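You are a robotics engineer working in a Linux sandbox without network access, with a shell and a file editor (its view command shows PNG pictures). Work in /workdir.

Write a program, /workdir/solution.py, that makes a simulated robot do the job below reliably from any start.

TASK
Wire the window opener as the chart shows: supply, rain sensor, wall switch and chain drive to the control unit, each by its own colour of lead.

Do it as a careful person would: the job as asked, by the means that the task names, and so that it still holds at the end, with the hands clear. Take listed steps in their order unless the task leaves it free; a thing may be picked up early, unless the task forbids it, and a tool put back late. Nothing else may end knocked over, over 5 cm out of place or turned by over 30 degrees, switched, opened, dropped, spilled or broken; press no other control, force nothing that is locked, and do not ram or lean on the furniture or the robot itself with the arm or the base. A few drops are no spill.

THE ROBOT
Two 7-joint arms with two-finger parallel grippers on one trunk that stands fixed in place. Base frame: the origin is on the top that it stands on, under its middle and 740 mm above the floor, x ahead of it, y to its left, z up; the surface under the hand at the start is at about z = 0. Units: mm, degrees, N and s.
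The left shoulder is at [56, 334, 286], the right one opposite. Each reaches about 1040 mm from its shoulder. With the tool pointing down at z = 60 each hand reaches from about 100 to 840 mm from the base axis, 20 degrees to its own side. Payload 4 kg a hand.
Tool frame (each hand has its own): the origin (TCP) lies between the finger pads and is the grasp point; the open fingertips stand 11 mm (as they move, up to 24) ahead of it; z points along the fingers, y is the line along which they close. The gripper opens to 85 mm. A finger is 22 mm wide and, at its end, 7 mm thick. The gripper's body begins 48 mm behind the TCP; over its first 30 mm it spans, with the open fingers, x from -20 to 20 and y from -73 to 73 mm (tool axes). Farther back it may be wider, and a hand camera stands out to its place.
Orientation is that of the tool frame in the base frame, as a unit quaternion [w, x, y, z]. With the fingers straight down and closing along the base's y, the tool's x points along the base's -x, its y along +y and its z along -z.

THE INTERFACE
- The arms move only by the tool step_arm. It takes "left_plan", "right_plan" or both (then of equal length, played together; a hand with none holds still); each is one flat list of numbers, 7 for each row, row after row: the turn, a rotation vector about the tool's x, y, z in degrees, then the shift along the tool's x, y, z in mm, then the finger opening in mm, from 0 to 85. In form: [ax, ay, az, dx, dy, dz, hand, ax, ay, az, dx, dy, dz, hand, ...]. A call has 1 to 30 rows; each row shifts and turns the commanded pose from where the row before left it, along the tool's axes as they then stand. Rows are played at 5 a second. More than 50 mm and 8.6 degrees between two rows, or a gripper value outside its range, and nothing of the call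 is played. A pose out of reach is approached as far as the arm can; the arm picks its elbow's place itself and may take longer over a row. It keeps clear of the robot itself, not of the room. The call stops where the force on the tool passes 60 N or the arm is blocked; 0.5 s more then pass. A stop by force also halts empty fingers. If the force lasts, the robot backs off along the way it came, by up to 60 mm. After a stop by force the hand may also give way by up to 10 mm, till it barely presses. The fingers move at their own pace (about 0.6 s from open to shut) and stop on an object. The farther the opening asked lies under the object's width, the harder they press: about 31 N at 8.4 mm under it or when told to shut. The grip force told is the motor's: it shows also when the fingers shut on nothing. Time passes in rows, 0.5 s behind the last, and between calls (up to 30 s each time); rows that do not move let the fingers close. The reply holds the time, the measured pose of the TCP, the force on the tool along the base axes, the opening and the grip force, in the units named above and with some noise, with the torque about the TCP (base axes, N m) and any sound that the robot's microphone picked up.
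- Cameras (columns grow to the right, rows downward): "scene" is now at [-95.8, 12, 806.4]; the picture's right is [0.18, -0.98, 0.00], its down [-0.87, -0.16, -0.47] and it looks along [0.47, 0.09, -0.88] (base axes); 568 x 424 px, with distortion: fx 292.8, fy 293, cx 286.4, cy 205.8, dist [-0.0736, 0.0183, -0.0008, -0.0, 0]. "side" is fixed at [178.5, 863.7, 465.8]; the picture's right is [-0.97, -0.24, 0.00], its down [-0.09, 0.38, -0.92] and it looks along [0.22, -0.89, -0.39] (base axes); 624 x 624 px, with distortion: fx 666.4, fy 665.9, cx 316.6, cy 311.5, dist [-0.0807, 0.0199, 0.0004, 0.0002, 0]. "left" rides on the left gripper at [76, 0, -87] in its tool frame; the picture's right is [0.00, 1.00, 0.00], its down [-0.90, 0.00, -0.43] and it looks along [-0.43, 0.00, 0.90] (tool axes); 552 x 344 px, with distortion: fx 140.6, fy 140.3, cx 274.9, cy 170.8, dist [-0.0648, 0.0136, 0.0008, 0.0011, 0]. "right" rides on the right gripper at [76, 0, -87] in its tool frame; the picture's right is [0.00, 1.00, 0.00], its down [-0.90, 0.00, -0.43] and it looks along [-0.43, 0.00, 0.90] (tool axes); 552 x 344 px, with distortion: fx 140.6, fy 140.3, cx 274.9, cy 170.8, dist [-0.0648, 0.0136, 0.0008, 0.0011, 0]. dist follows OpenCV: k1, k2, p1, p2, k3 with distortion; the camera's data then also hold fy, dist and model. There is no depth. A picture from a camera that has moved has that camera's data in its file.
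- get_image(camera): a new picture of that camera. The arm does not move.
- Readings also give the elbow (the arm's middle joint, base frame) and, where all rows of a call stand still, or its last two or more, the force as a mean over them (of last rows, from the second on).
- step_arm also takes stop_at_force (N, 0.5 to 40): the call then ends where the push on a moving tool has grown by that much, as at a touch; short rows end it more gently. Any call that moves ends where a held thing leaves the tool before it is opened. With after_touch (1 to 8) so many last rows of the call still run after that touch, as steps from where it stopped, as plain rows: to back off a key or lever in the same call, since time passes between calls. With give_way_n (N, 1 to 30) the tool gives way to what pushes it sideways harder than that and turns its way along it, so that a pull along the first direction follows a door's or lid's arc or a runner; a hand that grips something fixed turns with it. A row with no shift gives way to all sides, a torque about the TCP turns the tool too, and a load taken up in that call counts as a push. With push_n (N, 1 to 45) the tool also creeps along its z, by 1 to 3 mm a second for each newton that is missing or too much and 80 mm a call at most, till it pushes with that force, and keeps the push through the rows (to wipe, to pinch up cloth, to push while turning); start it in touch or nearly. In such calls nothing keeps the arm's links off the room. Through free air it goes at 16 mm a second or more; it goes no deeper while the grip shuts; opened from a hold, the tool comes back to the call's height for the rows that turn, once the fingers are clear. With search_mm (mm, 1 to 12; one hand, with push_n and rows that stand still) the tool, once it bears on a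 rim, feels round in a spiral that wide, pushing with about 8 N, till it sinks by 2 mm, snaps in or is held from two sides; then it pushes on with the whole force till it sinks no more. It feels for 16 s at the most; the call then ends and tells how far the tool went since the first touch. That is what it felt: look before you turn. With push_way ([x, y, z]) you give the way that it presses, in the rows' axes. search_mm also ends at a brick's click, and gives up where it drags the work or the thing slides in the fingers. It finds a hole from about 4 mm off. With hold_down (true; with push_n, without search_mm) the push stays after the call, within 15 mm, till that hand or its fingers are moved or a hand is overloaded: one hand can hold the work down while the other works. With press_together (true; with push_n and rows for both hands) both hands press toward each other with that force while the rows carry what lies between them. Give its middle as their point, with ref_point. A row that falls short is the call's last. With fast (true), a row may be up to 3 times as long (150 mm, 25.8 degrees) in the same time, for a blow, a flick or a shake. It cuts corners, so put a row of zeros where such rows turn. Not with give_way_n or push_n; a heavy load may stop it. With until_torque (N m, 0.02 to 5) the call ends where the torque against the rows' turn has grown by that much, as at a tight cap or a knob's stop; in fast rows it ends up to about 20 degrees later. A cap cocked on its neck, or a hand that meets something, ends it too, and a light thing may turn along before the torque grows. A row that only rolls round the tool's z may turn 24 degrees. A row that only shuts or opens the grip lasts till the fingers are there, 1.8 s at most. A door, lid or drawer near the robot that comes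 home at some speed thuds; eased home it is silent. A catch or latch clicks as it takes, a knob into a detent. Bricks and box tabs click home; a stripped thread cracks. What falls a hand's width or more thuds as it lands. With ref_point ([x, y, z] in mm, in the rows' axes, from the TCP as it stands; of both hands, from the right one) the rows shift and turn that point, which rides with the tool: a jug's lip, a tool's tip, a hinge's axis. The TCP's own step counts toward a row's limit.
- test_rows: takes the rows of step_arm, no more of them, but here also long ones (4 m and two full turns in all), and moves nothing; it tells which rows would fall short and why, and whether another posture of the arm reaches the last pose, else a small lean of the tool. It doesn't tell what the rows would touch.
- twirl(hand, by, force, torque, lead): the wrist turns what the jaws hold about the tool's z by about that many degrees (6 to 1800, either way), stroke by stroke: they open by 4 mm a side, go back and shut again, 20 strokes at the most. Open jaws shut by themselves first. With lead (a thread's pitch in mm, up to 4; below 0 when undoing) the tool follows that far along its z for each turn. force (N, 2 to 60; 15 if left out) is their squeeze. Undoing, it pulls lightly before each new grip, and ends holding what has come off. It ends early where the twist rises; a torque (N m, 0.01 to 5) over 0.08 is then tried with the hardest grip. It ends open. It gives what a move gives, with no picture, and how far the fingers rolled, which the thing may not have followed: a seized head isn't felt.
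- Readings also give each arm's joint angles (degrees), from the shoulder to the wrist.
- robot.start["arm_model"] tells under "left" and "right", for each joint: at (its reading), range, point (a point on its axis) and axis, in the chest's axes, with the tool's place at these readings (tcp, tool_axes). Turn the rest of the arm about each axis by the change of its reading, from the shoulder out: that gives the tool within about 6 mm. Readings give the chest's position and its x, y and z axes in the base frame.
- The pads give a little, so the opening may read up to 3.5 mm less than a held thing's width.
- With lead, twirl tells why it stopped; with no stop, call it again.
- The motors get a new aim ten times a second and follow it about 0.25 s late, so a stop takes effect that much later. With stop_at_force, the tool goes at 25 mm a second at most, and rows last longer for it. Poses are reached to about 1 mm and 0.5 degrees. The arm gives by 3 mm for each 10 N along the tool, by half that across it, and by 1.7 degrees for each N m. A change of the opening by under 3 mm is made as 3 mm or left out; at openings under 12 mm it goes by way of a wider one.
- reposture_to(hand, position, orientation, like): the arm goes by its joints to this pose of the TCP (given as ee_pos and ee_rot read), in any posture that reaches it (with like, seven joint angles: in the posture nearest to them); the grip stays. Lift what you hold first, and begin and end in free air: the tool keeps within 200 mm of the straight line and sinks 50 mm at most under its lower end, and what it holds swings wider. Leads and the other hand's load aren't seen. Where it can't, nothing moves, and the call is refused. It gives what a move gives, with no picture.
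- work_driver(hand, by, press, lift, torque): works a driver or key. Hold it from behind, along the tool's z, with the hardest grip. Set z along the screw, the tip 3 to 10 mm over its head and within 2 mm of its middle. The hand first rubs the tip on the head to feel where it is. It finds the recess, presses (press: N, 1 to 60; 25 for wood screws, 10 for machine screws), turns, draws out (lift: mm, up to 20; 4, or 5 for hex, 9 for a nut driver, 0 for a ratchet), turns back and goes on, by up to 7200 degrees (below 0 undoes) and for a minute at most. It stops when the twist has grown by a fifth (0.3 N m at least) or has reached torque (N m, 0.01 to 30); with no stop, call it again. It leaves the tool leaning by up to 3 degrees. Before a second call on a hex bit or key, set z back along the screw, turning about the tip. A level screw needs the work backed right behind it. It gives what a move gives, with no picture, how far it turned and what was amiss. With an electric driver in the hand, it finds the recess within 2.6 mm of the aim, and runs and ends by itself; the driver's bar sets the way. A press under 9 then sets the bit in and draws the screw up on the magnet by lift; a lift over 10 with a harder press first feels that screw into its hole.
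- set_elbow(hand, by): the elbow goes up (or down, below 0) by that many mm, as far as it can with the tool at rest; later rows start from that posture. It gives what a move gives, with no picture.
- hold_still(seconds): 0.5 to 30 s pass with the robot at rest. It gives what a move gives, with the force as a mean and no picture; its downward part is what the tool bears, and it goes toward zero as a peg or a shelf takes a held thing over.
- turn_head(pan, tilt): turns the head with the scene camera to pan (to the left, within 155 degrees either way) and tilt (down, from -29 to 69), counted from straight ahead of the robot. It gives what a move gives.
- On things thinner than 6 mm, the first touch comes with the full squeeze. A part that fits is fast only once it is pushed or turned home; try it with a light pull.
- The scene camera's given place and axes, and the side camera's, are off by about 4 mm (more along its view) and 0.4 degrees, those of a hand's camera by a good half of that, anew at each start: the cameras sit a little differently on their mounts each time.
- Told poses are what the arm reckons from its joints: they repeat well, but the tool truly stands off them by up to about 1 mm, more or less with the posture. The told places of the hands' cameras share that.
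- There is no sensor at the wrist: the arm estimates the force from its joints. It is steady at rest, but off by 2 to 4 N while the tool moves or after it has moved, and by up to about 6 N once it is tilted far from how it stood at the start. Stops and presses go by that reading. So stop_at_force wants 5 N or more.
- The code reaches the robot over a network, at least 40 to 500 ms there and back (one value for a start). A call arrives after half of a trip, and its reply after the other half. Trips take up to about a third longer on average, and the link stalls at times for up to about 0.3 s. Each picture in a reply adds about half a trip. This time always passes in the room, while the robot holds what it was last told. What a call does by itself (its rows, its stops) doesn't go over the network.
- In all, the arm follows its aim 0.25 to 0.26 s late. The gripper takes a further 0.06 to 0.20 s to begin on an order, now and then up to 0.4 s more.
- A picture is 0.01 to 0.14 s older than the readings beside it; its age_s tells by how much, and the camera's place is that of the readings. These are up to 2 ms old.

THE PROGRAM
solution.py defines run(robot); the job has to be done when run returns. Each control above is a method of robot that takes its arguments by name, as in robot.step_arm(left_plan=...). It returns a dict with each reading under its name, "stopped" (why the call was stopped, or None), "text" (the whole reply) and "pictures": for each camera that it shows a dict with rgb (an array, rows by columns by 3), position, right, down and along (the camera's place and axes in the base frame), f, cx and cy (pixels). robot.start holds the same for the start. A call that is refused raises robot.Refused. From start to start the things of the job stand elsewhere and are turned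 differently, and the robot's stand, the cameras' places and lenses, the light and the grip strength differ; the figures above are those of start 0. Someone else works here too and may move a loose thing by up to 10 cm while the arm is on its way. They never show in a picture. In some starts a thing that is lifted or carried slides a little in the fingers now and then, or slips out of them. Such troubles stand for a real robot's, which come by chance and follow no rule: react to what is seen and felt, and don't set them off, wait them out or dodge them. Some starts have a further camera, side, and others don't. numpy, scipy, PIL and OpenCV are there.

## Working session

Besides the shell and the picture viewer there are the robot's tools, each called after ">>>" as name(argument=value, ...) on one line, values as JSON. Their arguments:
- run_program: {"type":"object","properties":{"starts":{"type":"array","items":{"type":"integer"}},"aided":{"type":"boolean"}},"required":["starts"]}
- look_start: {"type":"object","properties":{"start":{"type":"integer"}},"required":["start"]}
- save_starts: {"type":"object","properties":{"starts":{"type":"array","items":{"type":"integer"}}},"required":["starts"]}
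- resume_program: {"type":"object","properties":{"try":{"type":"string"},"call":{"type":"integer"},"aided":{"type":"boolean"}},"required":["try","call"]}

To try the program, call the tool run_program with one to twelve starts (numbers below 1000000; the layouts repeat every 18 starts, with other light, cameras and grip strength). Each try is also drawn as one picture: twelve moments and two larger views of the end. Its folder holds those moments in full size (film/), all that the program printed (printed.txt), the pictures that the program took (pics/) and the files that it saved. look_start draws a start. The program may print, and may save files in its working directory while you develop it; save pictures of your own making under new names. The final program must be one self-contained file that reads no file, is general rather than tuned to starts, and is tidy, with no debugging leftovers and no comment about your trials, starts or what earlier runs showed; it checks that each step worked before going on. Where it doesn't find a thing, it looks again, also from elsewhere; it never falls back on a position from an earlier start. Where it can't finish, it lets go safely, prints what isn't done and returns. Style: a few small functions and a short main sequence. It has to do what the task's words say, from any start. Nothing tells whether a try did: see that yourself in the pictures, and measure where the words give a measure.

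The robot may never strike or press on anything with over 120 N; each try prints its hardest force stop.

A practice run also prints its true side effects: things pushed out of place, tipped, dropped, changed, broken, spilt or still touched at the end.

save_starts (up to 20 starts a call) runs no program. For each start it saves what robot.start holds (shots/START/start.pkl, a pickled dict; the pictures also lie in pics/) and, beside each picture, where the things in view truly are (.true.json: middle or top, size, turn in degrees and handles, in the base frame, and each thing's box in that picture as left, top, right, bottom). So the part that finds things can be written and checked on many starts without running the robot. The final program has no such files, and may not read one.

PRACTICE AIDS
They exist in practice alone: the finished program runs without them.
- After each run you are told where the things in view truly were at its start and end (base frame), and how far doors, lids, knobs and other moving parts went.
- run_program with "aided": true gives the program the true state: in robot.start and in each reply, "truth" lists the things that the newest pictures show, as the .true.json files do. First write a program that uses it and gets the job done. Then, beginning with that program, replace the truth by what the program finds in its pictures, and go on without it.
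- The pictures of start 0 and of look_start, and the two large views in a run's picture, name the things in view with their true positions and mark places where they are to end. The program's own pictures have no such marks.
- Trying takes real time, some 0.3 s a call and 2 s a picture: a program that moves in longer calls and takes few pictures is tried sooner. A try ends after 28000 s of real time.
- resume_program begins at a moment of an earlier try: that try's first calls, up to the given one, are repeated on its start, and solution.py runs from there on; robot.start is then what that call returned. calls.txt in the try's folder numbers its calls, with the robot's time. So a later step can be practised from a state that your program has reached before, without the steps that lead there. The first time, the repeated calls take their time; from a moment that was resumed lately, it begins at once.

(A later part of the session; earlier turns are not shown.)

```bash
cd /workdir; ls; ls dev; wc -l dev/main.py; sed -n 1,330p dev/main.py
```

```text
dev
pics
runs
shots
solution.py
start0
tmp
build.sh
ds.py
hook.py
hv.py
main.py
main_v1.py
main_v2.py
main_v3.py
main_v4.py
p1.py
p2.py
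p3.py
rows.pkl
sm.py
sv.py
t1.py
t10.py
t11.py
t12.py
t13.py
t14.py
t2.py
t3.py
t4.py
t5.py
t6.py
t7.py
t8.py
t9.py
721 dev/main.py
"""Wires the window opener: each device to the control unit, by the lead that the chart gives it.

Lengths are in mm, angles in degrees. A place is (x, y, yaw) on the table. A pose is
(x, y, z, yaw, roll, tilt) of a hand: at zero angles its fingers point down and its camera is ahead.
"""
from collections import Counter, namedtuple
from functools import cache
from itertools import product

import cv2
import numpy as np
from scipy.optimize import least_squares
from scipy.spatial.transform import Rotation

# The devices are screwed down in one row. Its frame has the origin under the middle of the control
# unit's socket face, x into that face and y to the left. A box is its low and its high corner.
DEVICES = [((0, 245, 0), (105, 325, 73)),       # supply
           ((0, 140, 0), (76, 200, 72)),        # rain sensor
           ((0, -96, 0), (120, 96, 92)),        # control unit
           ((0, -198, 0), (66, -132, 74)),      # wall switch
           ((0, -418, 0), (42, -236, 69))]      # chain drive
CHAIN = ((0, -395, 0), (42, -350, 115))
CHART = ((150, -210, 0), (300, 210, 410))
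MAST = ((-70, -55, 0), (75, 55, 250))           # in the base frame
PLUG = ((-14, -7.5, -7.5), (14, 7.5, 7.5))      # its body; the pin points along x

Socket = namedtuple('Socket', 'name colour y pin')
SOCKETS = [Socket('supply', 'red', 285, 10), Socket('POWER', 'red', 72, 10),
           Socket('rain sensor', 'blue', 170, 14), Socket('RAIN', 'blue', 24, 14),
           Socket('wall switch', 'yellow', -165, 14), Socket('SWITCH', 'yellow', -24, 14),
           Socket('chain drive', 'black', -270, 10), Socket('MOTOR', 'black', -72, 10)]
SOCKET_Z, LYING_Z, TRAVEL_Z = 38, 7.5, 135
FINGERTIP, WRIST = 24, 310                      # ahead of and behind the TCP
GIVE = .5                                       # mm that the arm yields for each newton of a push

# A hold on a plug: how far ahead of its middle, the hand's angles to it, the fingers' opening
# beforehand, and how far ahead of the TCP the plug's axis lies.
Grip = namedtuple('Grip', 'along flip roll tilt opening depth')
Plug = namedtuple('Plug', 'place match')


class Setback(Exception):
    """A step that didn't work and can be tried anew."""


# ---------------------------------------------------------------- geometry

def grid(*axes):
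    return np.stack(np.meshgrid(*axes, indexing='ij'), -1).reshape(-1, len(axes)).astype(float)


def filling(box, counts=(2, 2, 2), inset=0):
    return grid(*[np.linspace(low + inset, high - inset, n) for low, high, n in zip(*box, counts)])


def wrap(angle):
    return (angle + 180) % 360 - 180


def placed(places, points):
    """Takes points from the frame of a place, or of many places, to the base frame."""
    x, y, yaw = np.moveaxis(np.asarray(places, float)[..., None], -2, 0)
    u, v, z = np.reshape(points, (-1, 3)).T
    c, s = np.cos(np.radians(yaw)), np.sin(np.radians(yaw))
    return np.stack([x + c * u - s * v, y + s * u + c * v, z + 0 * x], -1)


def within(place, points):
    """Takes points from the base frame to the frame of a place."""
    return placed((0, 0, -place[2]), np.subtract(points, (place[0], place[1], 0)))


def place_from(frame, place):
    return np.r_[placed(frame, (place[0], place[1], 0))[0, :2], place[2] + frame[2]]


def place_within(frame, place):
    return np.r_[within(frame, (place[0], place[1], 0))[0, :2], wrap(place[2] - frame[2])]


def axes(pose):
    return Rotation.from_euler('ZXY', (pose[3], pose[4], -pose[5]), degrees=True).as_matrix() * (1, -1, -1)


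def at_height(pose, z):
    return np.r_[pose[:2], z, pose[3:]]


def outline(pose, opening):
    """Points on the outside of the gripper."""
    h = opening / 2
    tiers = [(11, h + 7, FINGERTIP), (11, h + 8, -10), (20, h + 14, -18), (14, h + 33, -22),
             (14, h / 2 + 52, -43), (20, 30, -48), (14, 70, -65), (40, 40, -80)]
    corners = np.linspace(tiers[:-1], tiers[1:], 4).reshape(-1, 1, 3)
    return pose[:3] + (corners * grid([-1, 0, 1], np.linspace(-1, 1, 9), [1])).reshape(-1, 3) @ axes(pose).T


def holding(grip, place, z):
    """The hand's pose when the plug that it holds is at this place and height."""
    pose = np.r_[placed(place, (grip.along, 0, z))[0], place[2] + grip.flip, grip.roll, grip.tilt]
    pose[:3] -= grip.depth * axes(pose)[:, 2]
    return pose


def low_grip(along, flip, roll, tilt, opening):
    """The grip on a lying plug that has the fingertips just clear of the table."""
    x, y, z = np.abs(axes((0, 0, 0, 0, roll, tilt))[2])
    tips = 1 + 11 * x + (opening / 2 + 7) * y
    return Grip(along, flip, roll, tilt, opening, FINGERTIP + (tips - LYING_Z) / z)


def ranked_grips():
    """Grips with their costs: on the plug, on the cable behind it and, last, askew on either."""
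    rolls, tilts = (0, 8, -8, 16, -16, 20, -20, 24, -24, 28, -28), (12, 22, 32, 0, -12, -22, -32)
    grips = [low_grip(*choice) for choice in (
        *product((-4, -8, 0, 8, 16, -16, -26), (0, 180), rolls, tilts, (24, 21)),
        *product((-38, -50), (0, 180), [0], (12, 0, -12), [24]),
        *product((0, -22, -38, -50), (45, -45, 135, -135), (0, 8, -8), tilts, [38]))]
    return [(abs(g.along + 4) / 4 + abs(g.flip) / 60 + abs(g.roll) / 2.5 + abs(g.tilt - (-12 if abs(g.flip) > 90 else 12)) / 6
             + abs(g.opening - 24) / 2 + max(g.depth - 24, 0) + 8 * (g.along < -30) + 8 * bool(g.flip % 180), g)
            for g in grips if g.depth + abs(g.roll) / 8 < (30 if g.along > -20 else 25 if g.along > -30 else 22)]


def entries(along, opening, clutter):
    """Where the open fingers may come down to slide along a plug to their grip, with costs, the best first."""
    return sorted((clutter(at, opening) + abs(at - along) / 15 + (at < along), at) for at in (along, *range(-52, 45, 8)))


def apart(place, points):
    return np.linalg.norm(np.reshape(points, (-1, 2)) - place[:2], axis=1)


def intrusion(place, points, radius):
    return radius - apart(place, points).min(initial=radius)


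# ---------------------------------------------------------------- seeing

def ramp(value, low, high):
    return np.clip((value - low) / (high - low), 0, 1).astype(np.float32)


class View:
    """A picture and its camera; mount corrects the camera's place and axes."""

    def __init__(self, picture, mount=np.zeros(6)):
        self.picture, self.mount = picture, mount
        self.rgb = np.asarray(picture['rgb'], np.float32)

    def project(self, points):
        p = self.picture
        local = (points - p['position']) @ np.stack([p['right'], p['down'], p['along']], 1) - self.mount[:3]
        local = local @ Rotation.from_rotvec(self.mount[3:], degrees=True).as_matrix()
        x, y = np.moveaxis(np.clip(local[..., :2] / np.maximum(local[..., 2:], 1), -4, 4), -1, 0)
        k1, k2, p1, p2, k3 = p['dist']
        r = x * x + y * y
        gain = 1 + r * (k1 + r * (k2 + r * k3))
        return np.stack([p['cx'] + p['f'] * (x * gain + 2 * p1 * x * y + p2 * (r + 2 * x * x)),
                         p['cy'] + p['fy'] * (y * gain + 2 * p2 * x * y + p1 * (r + 2 * y * y))], -1)

    def sample(self, image, points):
        return cv2.remap(image, self.project(points).astype(np.float32), None, cv2.INTER_LINEAR)

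    def blank(self, image, points):
        """Clears the part of an image that a convex thing covers."""
        points = points[(points - self.picture['position']) @ self.picture['along'] > 10]
        if len(points):
            hull = cv2.convexHull(np.rint(self.project(points)).astype(np.int32))
            cv2.fillConvexPoly(image, hull, 0)
            cv2.polylines(image, [hull], True, 0, 2)

    def colours(self, table):
        """Red, green, blue and brightness, relative to the table's at the given points."""
        seen = self.sample(self.rgb, table[None])[0]
        seen = seen[seen.sum(1) >= np.median(seen.sum(1)[seen.sum(1) > 0])]
        relative = self.rgb / np.median(seen, 0)
        return *np.moveaxis(relative, -1, 0), relative.max(-1) + .02


def score(view, parts, places):
    """How well a model matches at each place. Its parts are (image, points, weight)."""
    return np.concatenate([
        sum(weight * view.sample(image, placed(some, points)).mean(1) for image, points, weight in parts)
        for some in np.array_split(places, 1 + len(places) // 10000)])


def refine(view, parts, place, step):
    for scale in (1, 1, .5, .25, .12):
        places = place + grid(*[range(-2, 3)] * 3) * step * scale
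        scores = score(view, parts, places)
        place = places[scores.argmax()]
    return place, scores.max()


def find_row(view):
    """The place of the row of devices, told by their colours and edges, or None."""
    r, g, b, bright = view.colours(grid(range(150, 500, 10), range(-250, 250, 10), [0]))
    dark = 1 - ramp(bright, .3, .6)
    blue = ramp((np.maximum(g, b) - r) / bright, .25, .5) * (1 - dark)
    table = (1 - ramp(np.abs(b - r) / bright, .06, .18)) * (1 - dark)
    grey = (1 - table) * (1 - dark) * (1 - blue)
    supply, sensor, *others = [filling(box, (3, 3, 2), 4) for box in DEVICES]
    parts = [(dark, supply, 1), (blue, sensor, 1), (grey, np.vstack(others), 1),
             (table, grid([-12, -60], range(-400, 330, 45), [0]), 1)]
    places = grid(range(250, 800, 25), range(-350, 350, 25), range(-120, 121, 8))
    fits = [refine(view, parts, place, (8, 8, 2)) for place in places[np.argsort(-score(view, parts, places))[:8]]]
    row, quality = max(fits, key=lambda fit: fit[1])
    slopes = np.gradient(cv2.GaussianBlur(np.log(view.rgb + 20), (0, 0), 1), axis=(0, 1))
    rims = np.vstack([filling(((x0, y0, top), (x1, y1, top)), counts)
                      for (x0, y0, _), (x1, y1, top) in DEVICES for counts in ((2, 14, 1), (10, 2, 1))])
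    parts.append((np.sqrt(np.hypot(*slopes).mean(-1)), rims, 20))
    return refine(view, parts, row, (4, 4, .8))[0] if quality > 2.8 else None


def dark_dots(view):
    """The pixels of small dark spots that have a brighter ring all round."""
    grey = cv2.GaussianBlur(np.log(view.rgb.mean(-1) + 20), (0, 0), .8)
    ring = cv2.circle(np.zeros((11, 11), np.uint8), (5, 5), 5, 1)
    depth = cv2.erode(grey, ring) - grey
    alone = depth > .6 * (cv2.dilate(grey, ring) - grey)
    dots = []
    for y, x in np.argwhere(alone & (depth > .07) & (depth == cv2.dilate(depth, np.ones((5, 5))))):
        patch = cv2.getRectSubPix(grey, (7, 7), (float(x), float(y)))
        m = cv2.moments(np.maximum(grey[y, x] + .6 * depth[y, x] - patch, 0))
        dots.append((x - 3 + m['m10'] / m['m00'], y - 3 + m['m01'] / m['m00']))
    return np.array(dots or [(0, 0)])


def fit_sockets(views, row):
    """Fits the row's place and a hand camera's mount to the holes; also counts the holes that fit."""
    holes = [(0, socket.y, SOCKET_Z) for socket in SOCKETS]
    dots = [dark_dots(view) for view in views]

    def misses(place, mount):
        out = []
        for view, seen in zip(views, dots):
            view.mount = mount
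            pixels = view.project(placed(place, holes))
            out.append(pixels - seen[np.linalg.norm(pixels[..., None, :] - seen, axis=-1).argmin(-1)])
        return np.concatenate(out, -2)

    places = row + grid(range(-24, 25, 3), range(-24, 25, 3), [-1, 0, 1])
    fit = np.r_[places[np.exp(-(misses(places, np.zeros(6)) ** 2).sum(-1) / 60).sum(-1).argmax()], np.zeros(6)]
    for gate in (12, 3, 1.2):
        near = np.linalg.norm(misses(fit[:3], fit[3:]), axis=-1) < gate
        fit = least_squares(lambda x: np.r_[misses(x[:3], x[3:])[near].ravel(), .1 * x[3:6], x[6:]],
                            fit, loss='soft_l1', f_scale=.5).x
    return fit[:3], fit[3:], near.sum()


def lead_maps(view, row, hidden):
    """For each colour of lead, an image of how much of each pixel it covers."""
    table = placed(row, grid(range(-320, 0, 4), range(-400, 400, 4), [0]))
    work = np.vstack([table, placed(row, grid([-22, -14], range(-290, 310, 3), [SOCKET_Z]))])
    r, g, b, bright = view.colours(table)
    ground = np.minimum(cv2.morphologyEx(bright, cv2.MORPH_CLOSE, np.ones((31, 31))), 1)
    tints = {'red': r - np.maximum(g, b), 'blue': b - np.maximum(r, g), 'yellow': np.minimum(r, g) - b}
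    tints['black'] = (ground - bright) * (1 - ramp(np.maximum.reduce(list(tints.values())) / ground, .05, .2))
    maps = {}
    for colour, tint in tints.items():
        tint = cv2.GaussianBlur(tint / np.maximum(ground, .4), (0, 0), .6)
        if colour == 'black':
            maps[colour] = ramp(tint, .3, .72)
        else:
            maps[colour] = ramp(tint / max(view.sample(tint, work[None]).max(), .3), .2, .75)
        for points in hidden:
            view.blank(maps[colour], points)
    crossing = maps['red'] + maps['blue'] + maps['yellow']
    return {colour: np.maximum(image, np.minimum(cv2.morphologyEx(image, cv2.MORPH_CLOSE, np.ones((7, 7))), 2 * (crossing - image)))
            for colour, image in maps.items()}


def find_plugs(view, image, row, middle=(-190, 0), span=(190, 440)):
    """Up to two plugs that lie in a part of the row's frame, from an image of their colour."""
    image = image.copy()
    spots = grid(*[np.arange(m - s, m + s, 4) for m, s in zip(middle, span)], [0])
    spots = placed(row, spots[spots[:, 0] < -8])
    body, tail = filling(PLUG, (6, 4, 3), 1.5) + (0, 0, LYING_Z), grid(range(-30, -14, 3), [0], [LYING_Z])
    beside = np.vstack([grid([-10, -3, 4, 11], [-12, 12], [LYING_Z]), grid([-21, -28], [-9, 9], [LYING_Z])])
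    parts = [(image, body, 1), (image, tail, .4), (image, grid([18, 22], [-6, 0, 6], [LYING_Z]), -.5), (image, beside, -.5)]
    found = []
    for _ in range(2):
        spots = spots[view.sample(image, spots[:, None] + grid([-4, 4], [-4, 4], [LYING_Z])).mean(1) > .3]
        if not len(spots):
            break
        places = (spots[:, None] + grid([0], [0], range(0, 360, 20))).reshape(-1, 3)
        place, match = max((refine(view, parts, place, (1.5, 1.5, 5)) for place in places[np.argsort(-score(view, parts, places))[:5]]),
                           key=lambda fit: fit[1])
        if match > .6 and within(row, (*place[:2], 0))[0, 0] < -6:
            found.append(Plug(place_within(row, place), match))
        view.blank(image, placed(place, np.vstack([body, tail])))
    return found


def looks_empty(view, row, socket):
    """Whether a socket has no plug of its colour standing out from it."""
    parts = [(lead_maps(view, row, [])[socket.colour], grid(range(-44, -14, 4), [socket.y], [SOCKET_Z]), 1)]
    return score(view, parts, np.array([place_from(row, (0, y, 0)) for y in range(-8, 9, 2)])).max() < .25


# ---------------------------------------------------------------- moving

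class Arm:
    """One arm: its latest readings, its moves and its own measure of where the row is."""

    def __init__(self, robot, name):
        self.robot, self.name = robot, name
        self.shoulder = np.add(robot.start['arm_model'][name]['point'][1], robot.start['chest position'])
        self.row, self.mount, self.home, self.snapped = None, np.zeros(6), None, False
        self.read(robot.start)
        self.opening = min(85, self.gap)

    def read(self, reply):
        w, x, y, z = reply[self.name + '_ee_rot']
        turn = Rotation.from_matrix(Rotation.from_quat((x, y, z, w)).as_matrix() * (1, -1, -1))
        self.pose = np.r_[reply[self.name + '_ee_pos'], turn.as_euler('ZXY', degrees=True) * (1, 1, -1)]
        self.force, self.gap = np.array(reply[self.name + '_ft_force']), reply[self.name + '_finger_gap']
        self.joints = np.array(reply[self.name + '_joint angles'])
        self.snapped |= 'snap' in reply['text']
        return not reply['stopped']

    def play(self, rows, **options):
        """Plays rows; tells whether they ran to their end."""
        return all(self.read(self.robot.step_arm(**{self.name + '_plan': np.ravel(rows[i:i + 30]).tolist()}, **options))
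                   for i in range(0, len(rows), 30))

    def reach(self, pose):
        """The wrist's distance from the shoulder and its bearing from there."""
        line = pose[:3] - WRIST * axes(pose)[:, 2] - self.shoulder
        return np.linalg.norm(line), np.degrees(np.arctan2(line[1], line[0]))
```

```bash
cd /workdir; sed -n 330,760p dev/main.py; cat dev/hook.py; cat dev/build.sh
```

```text
        return np.linalg.norm(line), np.degrees(np.arctan2(line[1], line[0]))

    def reaches(self, pose):
        distance, bearing = self.reach(pose)
        return 272 < distance < 705 and abs(wrap(pose[3] - bearing)) < 150

    def unwound(self, pose):
        """The same pose, with the yaw counted so that the wrist's roll stays within its range."""
        bearing = self.reach(pose)[1]
        return np.r_[pose[:3], bearing + wrap(pose[3] - bearing), pose[4:]]

    def rows(self, start, end, step):
        count = 1 + int(max(np.linalg.norm((end - start)[:3]) / step, np.linalg.norm((end - start)[3:]) / 7))
        poses = np.linspace(start, end, count + 1)
        return [[*Rotation.from_matrix(axes(a).T @ axes(b)).as_rotvec(degrees=True), *(b - a)[:3] @ axes(a), self.opening]
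                for a, b in zip(poses, poses[1:])]

    def shift(self, by, step=40, **options):
        return self.play(self.rows(self.pose, self.pose + np.r_[by, 0, 0, 0], step), **options)

    def move(self, pose, step=40, **options):
        return self.play(self.rows(self.unwound(self.pose), self.unwound(pose), step), **options)

    def pause(self):
        self.play([[0] * 6 + [self.opening]])

    def settle(self, pose, step=40):
        """Moves to a pose and trims the hand onto it."""
        for _ in range(3):
            self.move(pose, step)
            self.pause()
            error = np.abs(np.r_[pose[:3] - self.pose[:3], wrap(pose[3:] - self.pose[3:])]).max()
            if error < .8:
                return
        if error > 2.5:
            raise Setback('the hand did not get to its pose')

    def fingers(self, opening):
        self.opening = opening
        self.play([[0] * 6 + [opening]] * 2)

    def rise(self):
        if self.pose[2] < TRAVEL_Z - 5:
            self.shift((0, 0, TRAVEL_Z - self.pose[2]), 20)

    def park(self):
        """Goes to its home above and beside the work, with the elbow up and the wrist mid-range."""
        self.rise()
        self.move(self.home)
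        if abs(self.joints[2]) > 45 or self.joints[1] < -20 or abs(self.joints[6]) > 60:
            self.reposture()

    def reposture(self):
        x, y, z, w = Rotation.from_matrix(axes(self.home)).as_quat()
        try:
            self.read(self.robot.reposture_to(hand=self.name, position=self.home[:3].tolist(), orientation=[w, x, y, z],
                                              like=[-np.sign(self.shoulder[1]) * self.home[3], 12, 0, 75, 0, 95, 0]))
        except self.robot.Refused:
            self.move(self.home)

    def look_from(self, pose):
        self.move(pose)
        self.pause()
        return View(self.robot.get_image(camera=self.name)['pictures'][self.name], self.mount)


# ---------------------------------------------------------------- the job

class Bench:
    """The row of devices, the arms that can work at it and the sockets that have their plugs."""

    def __init__(self, robot):
        self.robot, self.row, self.view, self.plugs, self.laid = robot, None, None, {}, {}
        self.hands = self.arms = [Arm(robot, 'left'), Arm(robot, 'right')]
        self.grips, self.seated, self.snags, self.moved, self.refused = ranked_grips(), set(), [], Counter(), set()

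    def look(self):
        self.view = View(self.robot.get_image(camera='scene')['pictures']['scene'])
        return self.view

    def locate_row(self):
        self.row = find_row(View(self.robot.start['pictures']['scene']))
        for pan, tilt in product((0, 25, -25), (58, 45)):
            if self.row is None:
                self.robot.turn_head(pan=pan, tilt=tilt)
                self.row = find_row(self.look())
        if self.row is None:
            raise Setback('the devices were not found')
        self.arms = [arm for arm in self.hands if within(self.row, arm.shoulder)[0, 0] < 0]

    def clear_view(self):
        """Takes both hands home, turns the head to the work and finds the row in that view."""
        for arm in self.hands:
            outward = np.sign(arm.shoulder[1])
            homes = [np.r_[placed((*arm.shoulder[:2], yaw), (380, 0, 430))[0], yaw, 0, 0] for yaw in (22 * outward, -22 * outward)]
            arm.home = next((home for home in homes if within(self.row, home[:3])[0, 0] < CHART[0][0]), homes[0])
            arm.opening = 30
            arm.shift((0, 0, max(0, 380 - arm.pose[2])))
            arm.shift(arm.home[:3] - arm.pose[:3])
            if arm in self.arms:
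                arm.reposture()
        x, y, _ = placed(self.row, (-120, 0, 0))[0]
        self.robot.turn_head(pan=float(np.degrees(np.arctan2(y, x + 100))), tilt=60)
        row = find_row(self.look())
        self.row = self.row if row is None else row

    def survey(self, arm):
        """Measures the row with a hand's camera, from opposite sides so that its mount's error shows."""
        views = []
        for x, z in ((-105, 70), (-125, 55)):
            for turn, y in product((80, -80), (140, 0, -140)):
                pose = np.r_[placed(self.row, (x, np.sign(turn) * y - 20, z))[0], self.row[2] + turn, 0, 15]
                if arm.reaches(pose):
                    if arm.pose[2] > TRAVEL_Z:
                        arm.move(at_height(pose, TRAVEL_Z))
                    views.append(arm.look_from(pose))
            row, mount, holes = fit_sockets(views, self.row) if views else (None, None, 0)
            if holes >= 10:
                arm.row, arm.mount = row, mount
                break
        arm.park()
        return arm.row is not None

    def boxes(self):
        plugs = [((-42, s.y - 7.5, SOCKET_Z - 7.5), (0, s.y + 7.5, SOCKET_Z + 7.5)) for s in self.seated]
        return DEVICES + [CHAIN] + plugs

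    def maps(self, view, row):
        hidden = [placed(row, filling(box, inset=-3)) for box in self.boxes()] + [filling(MAST)]
        return lead_maps(view, row, hidden + [outline(arm.pose, arm.opening) for arm in self.hands])

    def fits(self, arm, pose, opening):
        """Whether the arm reaches a pose and can come down to it with room round the gripper."""
        if not arm.reaches(pose):
            return False
        points = outline(pose, opening)
        for boxes, local in ((self.boxes() + [CHART], within(arm.row, points)), ([MAST], points)):
            low, high = np.moveaxis(boxes, 1, 0)[:, :, None]
            if np.all((local < high + 2) & (local > (low - 2) * (1, 1, 0) - (0, 0, 99)), -1).any():
                return False
        return True

    def on_table(self, arm, grip, place):
        return holding(grip, place_from(arm.row, place), LYING_Z)

    def at_socket(self, arm, grip, socket, short=0):
        """The hand's pose with the held plug's body so far short of the socket's face."""
        return holding(grip, place_from(arm.row, (PLUG[0][0] - short, socket.y, 0)), SOCKET_Z)

    def socket_grip(self, arm, grip, socket):
        """The grip, rolled about the pin so that it can push the plug home, or None."""
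        if -8 <= grip.along <= 0 and abs(grip.roll) <= 8 and grip.opening < 30:
            for rolled in (grip._replace(roll=roll) for roll in (0, 12, -12, 24, -24)):
                if (self.fits(arm, self.at_socket(arm, rolled, socket), 26)
                        and arm.reaches(self.at_socket(arm, rolled, socket, 40))):
                    return rolled

    def plan(self, arms, place, socket, clutter=lambda along, opening: 0):
        """The arm and the grip for a lying plug, if possible one that goes straight on to the socket."""
        stretch = {arm: .004 * arm.reach(self.at_socket(arm, PLAIN_GRIP, socket))[0] for arm in arms}
        hindrance = {(along, opening): entries(along, opening, clutter)[0][0] + .2 * clutter(along, opening)
                     + 8 * sum(apart(placed(place, (along, 0, 0))[0], self.snags) < 9)
                     for along, opening in {(grip.along, grip.opening) for _, grip in self.grips}}
        options = [(cost + stretch[arm] + hindrance[grip.along, grip.opening], arm, grip)
                   for arm, (cost, grip) in product(arms, self.grips)]
        fallback = None
        for cost, arm, grip in sorted(options, key=lambda option: option[0]):
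            if fallback and cost > fallback[0] + 7 + 4 * self.moved[socket]:
                break
            if self.fits(arm, self.on_table(arm, grip, place), grip.opening):
                if self.socket_grip(arm, grip, socket):
                    return arm, grip
                fallback = fallback or (cost, arm, grip)
        if not fallback:
            self.snags.append(place[:2])
            raise Setback('no hand can get at the plug')
        return fallback[1:]

    def free_spot(self, arm, grip, origin, near, socket):
        """The pose that lays the held plug down near a place, where it is easy to take to its socket."""
        spots = near + np.vstack([grid(range(-210, 121, 15), range(-180, 181, 15), [-near[2] * turn]) for turn in (0, .3, .6, 1)])
        spots = spots[(-270 < spots[:, 0]) & (spots[:, 0] < -62)]
        things = sum(image * (.5 if colour == socket.colour else 1) for colour, image in self.maps(self.view, self.row).items())
        crowding = score(self.view, [(things, grid(range(-28, 29, 4), range(-28, 29, 4), [4]), 1)],
                         np.array([place_from(self.row, spot) for spot in spots]))
        others = [plug.place[:2] for plugs in self.plugs.values() for plug in plugs if apart(plug.place, origin[:2]) > 12]
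        crossing = [12 * intrusion(spot, others, 52) + 4 * sum(intrusion(point, others, 28) for point in tail)
                    for spot, tail in zip(spots, placed(spots, grid(range(-100, -39, 20), [0], [0])))]
        backward = np.maximum(-within(near, spots)[:, 0], 0)
        costs = (np.linalg.norm((spots - near) * (1, 1, .7), axis=1) + backward + 1500 * crowding + crossing
                 + np.maximum(spots[:, 0] + 90, 0))
        for spot, roll in product(spots[np.argsort(costs)], (0, grip.roll)):
            pose = self.on_table(arm, grip._replace(roll=roll), spot)
            if self.fits(arm, pose, 40) and any(self.fits(other, self.on_table(other, PLAIN_GRIP, spot), 36)
                                                and self.socket_grip(other, PLAIN_GRIP, socket) for other in self.arms):
                self.laid[socket.colour] = spot
                return pose
        return self.on_table(arm, grip, (min(near[0], -110), near[1], near[2]))

    def scan(self, colour):
        """Looks for plugs with the hands' cameras."""
        plugs = []
        for arm in self.arms:
            for x, y in product((-90, -270), (-280, 0, 280)):
                pose = np.r_[placed(arm.row, (x - 60, y, 170))[0], arm.row[2], 0, 12]
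                if arm.reaches(pose):
                    view = arm.look_from(pose)
                    plugs += find_plugs(view, self.maps(view, arm.row)[colour], arm.row, (x, y), (110, 160))
            arm.park()
        return plugs

    def inspect(self, arm, grip, place, colour):
        """Looks at a plug from above; returns its place and a measure of what lies where the fingers go."""
        self.snags.append(place[:2])
        for _ in range(3):
            over = holding(grip._replace(along=0, roll=0), place_from(arm.row, place), LYING_Z)
            view = arm.look_from(np.r_[placed(over[[0, 1, 3]], (-30, 0, TRAVEL_Z))[0], over[3:]])
            maps = self.maps(view, arm.row)
            plugs = find_plugs(view, maps[colour], arm.row, place, (130, 130))
            if not plugs:
                break
            expected, place = place, min(plugs, key=lambda plug: apart(plug.place, place[:2]) + 400 * max(1 - plug.match, 0)).place
            if apart(place, expected[:2]) < 25:
                maps['black'] = ramp(maps['black'], .6, .9)
                things, frame = sum(maps.values()), place_from(arm.row, place)
                view.blank(things, placed(frame, filling(PLUG, inset=-2) + (0, 0, LYING_Z)))

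                @cache
                def clutter(along, opening):
                    sides = opening / 2 + np.arange(0, 10, 1.5)
                    seen = view.sample(things, placed(frame, grid(np.arange(-13, 13.5, 2) + along, np.r_[sides, -sides], [6, 24]))[None])
                    return 14 * ramp(np.percentile(seen, 97), .2, .5) + 20 * seen.mean()

                self.snags.pop()
                return place, clutter
        raise Setback('the plug is not where it was seen')

    def straddle(self, arm, grip, place, clutter):
        """Brings the open fingers round a lying plug; tells whether a cable then lies across its nose."""
        entry = next(at for _, at in entries(grip.along, grip.opening, clutter) if at == grip.along
                     or not grip.flip % 180 and self.fits(arm, self.on_table(arm, grip._replace(along=at), place), grip.opening))
        pose = self.on_table(arm, grip._replace(along=entry), place)
        arm.opening = grip.opening
        arm.settle(at_height(pose, TRAVEL_Z - 15))
        arm.settle(at_height(pose, pose[2] + 40), 15)
        if not arm.move(pose, 2, stop_at_force=8):
            arm.shift((0, 0, 1.5))
        if arm.pose[2] - pose[2] > 6:
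            raise Setback('the fingers came down on something')
        if entry != grip.along:
            arm.move(at_height(self.on_table(arm, grip, place), arm.pose[2]), 3, stop_at_force=10)
        return grip.along <= 0 and entry <= grip.along and max(clutter(14, 21), clutter(grip.along, 21) * (entry < grip.along)) > 7

    def pick(self, arm, grip, place, clutter, flatten):
        """Takes a lying plug, if asked pressed flat on the table, and lifts it; returns the grip as it turned out."""
        self.snags.append(placed(place, (grip.along, 0, 0))[0, :2])
        covered = self.straddle(arm, grip, place, clutter)
        if flatten:
            arm.shift((0, 0, 5))
            arm.fingers(13)
            arm.shift((0, 0, -18), 1.5, stop_at_force=26)
        arm.fingers(0)
        drawn = self.on_table(arm, grip._replace(along=grip.along - 35), place)
        grip = grip._replace(depth=(LYING_Z - arm.pose[2]) / axes(arm.pose)[2, 2])
        if covered and self.fits(arm, drawn, 20):
            arm.move(at_height(drawn, arm.pose[2] + 6), 5, stop_at_force=10)
        if arm.gap < 1.5 or not arm.shift((0, 0, 55), 8, stop_at_force=12) or arm.gap < 1.5:
            raise Setback('the plug did not come up with the hand')
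        self.snags.pop()
        return grip._replace(flip=180 * (abs(grip.flip) > 90))

    def lay(self, arm, pose):
        if arm.move(at_height(pose, pose[2] + 40), 12, stop_at_force=12):
            arm.move(pose, 3, stop_at_force=8)
        else:
            arm.move(at_height(arm.pose, pose[2]), 3, stop_at_force=8)
        arm.fingers(38 if self.fits(arm, arm.pose, 38) else 24)

    def press(self, arm, home, ahead, rest):
        """Pushes on, square and yielding sideways, till the plug snaps home or will go no farther."""
        for _ in range(14):
            load = (rest - arm.force) @ ahead
            if arm.snapped or load > 46 or (arm.pose - home)[:3] @ ahead > 4:
                break
            sideways = np.clip(.15 * (arm.force - rest + load * ahead), -1, 1)
            arm.move(np.r_[arm.pose[:3] + 4 * ahead + sideways, home[3:]], 1)
        arm.move(np.r_[arm.pose[:3] - GIVE * max(load, 0) * ahead, arm.pose[3:]], 3)

    def insert(self, arm, grip, socket):
        """Carries the held plug to its socket and pushes it in till it snaps home."""
        ready, home = self.at_socket(arm, grip, socket, socket.pin + 5), self.at_socket(arm, grip, socket)
        before = self.at_socket(arm, grip, socket, socket.pin + 25)
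        if not (arm.move(at_height(before, before[2] + 25), 12, stop_at_force=15) and arm.move(before, 10) and 13 < arm.gap < 17):
            raise Setback('the plug slipped or its lead caught')
        arm.settle(ready, 10)
        ahead, rest = placed((0, 0, arm.row[2]), (1, 0, 0))[0], arm.force
        arm.shift((socket.pin + 8) * ahead, 1, stop_at_force=12)
        if not arm.snapped and (home - arm.pose)[:3] @ ahead > socket.pin / 2 + 3:
            arm.play([[0] * 6 + [0]] * 5, push_n=14, search_mm=6, push_way=(ahead @ axes(arm.pose)).tolist())
        if not arm.snapped and (home - arm.pose)[:3] @ ahead < socket.pin - 1:
            self.press(arm, home, ahead, rest)
            if not arm.snapped and (home - arm.pose)[:3] @ ahead < 3:
                # The plug has slid in the fingers: they take it anew behind its shoulder.
                grip = grip._replace(along=-25)
                arm.fingers(22)
                arm.settle(self.at_socket(arm, grip, socket, 8), 5)
                arm.fingers(0)
                self.press(arm, self.at_socket(arm, grip, socket), ahead, arm.force)
        if not arm.snapped:
            arm.shift(-(socket.pin + 20) * ahead, 3)
            raise Setback('the plug did not snap in')

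    def handle(self, seen, socket):
        """Takes a plug to its socket or, if that can't be done from where it lies, to a better spot."""
        arm, grip = self.plan(self.arms, seen, socket)
        arm.snapped = False
        try:
            place, clutter = self.inspect(arm, grip, seen, socket.colour)
            _, grip = self.plan([arm], place, socket, clutter)
            direct = self.socket_grip(arm, grip, socket)
            grip = self.pick(arm, grip, place, clutter, flatten=direct and socket in self.refused)
            if not direct or not 13 < arm.gap < 17:
                self.moved[socket] += 1
                return self.lay(arm, self.free_spot(arm, grip, seen, place, socket))
            grip = grip._replace(roll=direct.roll)
            try:
                self.insert(arm, grip, socket)
            except Setback:
                if not arm.snapped:
                    self.refused.add(socket)
                    if arm.gap > 1.5:
                        self.lay(arm, self.free_spot(arm, grip, seen, np.array([-110, socket.y, 0]), socket))
                    raise
            self.seated.add(socket)
            self.laid.pop(socket.colour, None)
        finally:
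            if arm.opening == 0:
                arm.fingers(24)
            arm.park()

    def advance(self, sockets):
        """One step with a lead. Its first plug goes to the farther socket, so that the second isn't pushed under it."""
        def doubt(plug):
            return sum(apart(plug.place, self.snags) < 30) // 2

        colour = sockets[0].colour
        plugs, wanted = self.plugs[colour], self.laid.get(colour)
        if all(doubt(plug) for plug in plugs):
            plugs = plugs + self.scan(colour)
        if not plugs:
            raise Setback('no loose plug was found')
        plugs = sorted(plugs, key=lambda plug: (doubt(plug), plug.match < .8,
                                                -plug.place[0] if wanted is None else apart(plug.place, wanted[:2])))
        self.handle(plugs[0].place, max(sockets, key=lambda socket: abs(socket.y - plugs[:2][-1].place[1])))

    def open_sockets(self):
        """Takes stock. A socket is open again if it looks empty and a plug too many lies about."""
        view = self.look()
        self.plugs = {colour: find_plugs(view, image, self.row) for colour, image in self.maps(view, self.row).items()}
        for socket in list(self.seated):
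            count = sum(plug.match > .8 for plug in self.plugs[socket.colour]) + sum(s.colour == socket.colour for s in self.seated)
            if count > 2 and looks_empty(view, self.row, socket):
                self.seated.remove(socket)
        return [socket for socket in SOCKETS if socket not in self.seated]


PLAIN_GRIP = low_grip(-4, 0, 0, 12, 24)


def wire(bench):
    tries = Counter()
    while todo := [socket for socket in bench.open_sockets() if tries[socket.colour] < 20]:
        colour = todo[0].colour
        tries[colour] += 1
        try:
            bench.advance([socket for socket in todo if socket.colour == colour])
        except Setback as setback:
            print(f'{colour} lead: {setback}')


def run(robot):
    bench = Bench(robot)
    try:
        bench.locate_row()
        bench.clear_view()
        bench.arms = [arm for arm in bench.arms if bench.survey(arm)]
        wire(bench)
    except (Setback, robot.Refused) as trouble:
        print(f'stopped: {trouble}')
    for socket in SOCKETS:
        if socket not in bench.seated:
            print(f'not done: the {socket.colour} lead is not plugged into {socket.name}')


# ======== practice-only logging
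import traceback as _tb
np.set_printoptions(precision=1, suppress=True, linewidth=220)
_st = {'n': 0, 'truth': [], 'bench': None}
_print = print
def _say(s):
    with open('log.txt', 'a') as f: f.write(s + '\n')
def print(s): _say(s); _print(s)
def _fmt(v):
    if isinstance(v, Arm): return v.name
    if isinstance(v, Socket): return v.name
    if isinstance(v, Plug): return '%s q%.2f' % v
    if isinstance(v, Grip): return 'G(%g,%g,r%g,t%g,o%g,d%.1f)' % v
    if isinstance(v, (tuple, list)): return '(' + ','.join(_fmt(x) for x in v) + ')'
    if isinstance(v, dict): return '{' + ','.join(k + ':' + _fmt(x) for k, x in v.items()) + '}'
    if isinstance(v, np.ndarray): return str(v) if v.size < 10 else '.'
    if isinstance(v, (int, float, str, np.number, np.bool_)) or v is None: return str(v)
    return '.'
def _trace(owner, name):
    f = getattr(owner, name) if owner else globals()[name]
    def g(*a, **k):
        out = f(*a, **k)
        if name == 'inspect': _say('# clutter ' + ' '.join(f'{al}:{out[1](al, 24):.0f}/{out[1](al, 21):.0f}' for al in (16, 8, 0, -4, -8, -16, -26, -38, -50)))
        if name == 'straddle' and out: _say('# covered')
        if name == 'straddle': _say('# entry %s' % entries(a[2].along, a[2].opening, a[4])[0][1])
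        _say(' '.join(f'# {name} {_fmt(a[1:] if owner else a)} -> {_fmt(out)}'.split()).replace('[ ', '['))
        return out
    setattr(owner, name, g) if owner else globals().__setitem__(name, g)
for _n in ('plan', 'free_spot', 'inspect', 'pick', 'open_sockets', 'insert', 'scan', 'press', 'straddle'):
    if hasattr(Bench, _n): _trace(Bench, _n)
for _n in ('find_row', 'fit_sockets', 'find_plugs'):
    if _n in globals(): _trace(None, _n)
class _Proxy:
    def __init__(s, r): s._r = r; s.start = r.start; s.Refused = r.Refused
    def __getattr__(s, name):
        f = getattr(s._r, name)
        def g(**k):
            if _st['n'] > 620: raise SystemError('practice cap')
            r = f(**k); _st['n'] += 1
            h = k.get('hand') or next((x[:-5] for x in k if x.endswith('_plan')), None)
            line = f"  {_st['n']} t{r.get('t', 0):.0f} {name[:5]}"
            if h:
                w, x, y, z = r[h + '_ee_rot']
                e = Rotation.from_matrix(Rotation.from_quat((x, y, z, w)).as_matrix() * (1, -1, -1)).as_euler('ZXY', degrees=True) * (1, 1, -1)
                line += f" {h[0]} n{len(k.get(h + '_plan', [])) // 7} {np.r_[r[h + '_ee_pos'], e]} F{np.array(r[h + '_ft_force']).round().astype(int)} g{r[h + '_finger_gap']}"
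                if name != 'step_arm' or r[h + '_ee_pos'][2] > 400: line += f" j{np.array(r[h + '_joint angles']).round().astype(int)}"
                P = [t['centre'] for t in r.get('truth', []) if 'plug' in t['name']]
                if P and r[h + '_finger_gap'] < 22:
                    L = (np.array(P) - r[h + '_ee_pos']) @ Rotation.from_quat((x, y, z, w)).as_matrix()
                    line += ' in' + str(L[np.linalg.norm(L - (0, 0, 20), axis=1).argmin()])
                line += ' ' + ','.join(f'{a}' for a in k if not a.endswith('_plan') and a not in ('hand', 'position', 'orientation', 'like'))
                ex = [l for l in r['text'].split('\n') if not l.startswith(('left_', 'right_', 'chest', 'head', 't:', 'left joints', 'right joints'))]
                if ex: line += ' ' + ' / '.join(l.split('; the commanded')[0].replace('the force on the tool changed by as much as was asked', 'force').replace(' hand)', ')') for l in ex)
            else:
                line += ' ' + str(k.get('camera', ''))
                if 'truth' in r and k.get('camera') == 'scene': line += ' ' + ' '.join(t['name'][:3] + str([round(c) for c in t['centre']]) for t in r['truth'] if 'plug' in t['name'])
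            _say(' '.join(line.split()).replace('[ ', '['))
            return r
        return g
_wire = wire
def wire(b):
    for t in b.robot.start.get('truth', []) if b.robot.start['t'] > 5 else []:
        for s in SOCKETS:
            if t['name'] == s.colour + ' plug' and np.linalg.norm(within(b.arms[0].row, t['centre'])[0] - (-14, s.y, 38)) < 5: b.seated.add(s)
    _wire(b)
_run = run
def run(robot):
    try: _run(_Proxy(robot))
    except Exception: print(_tb.format_exc()[-600:])
#!/bin/bash
cd /workdir/dev; cat main.py hook.py > ../solution.py; python3 -c "
import sys; sys.path.insert(0,'/workdir'); import solution"
```

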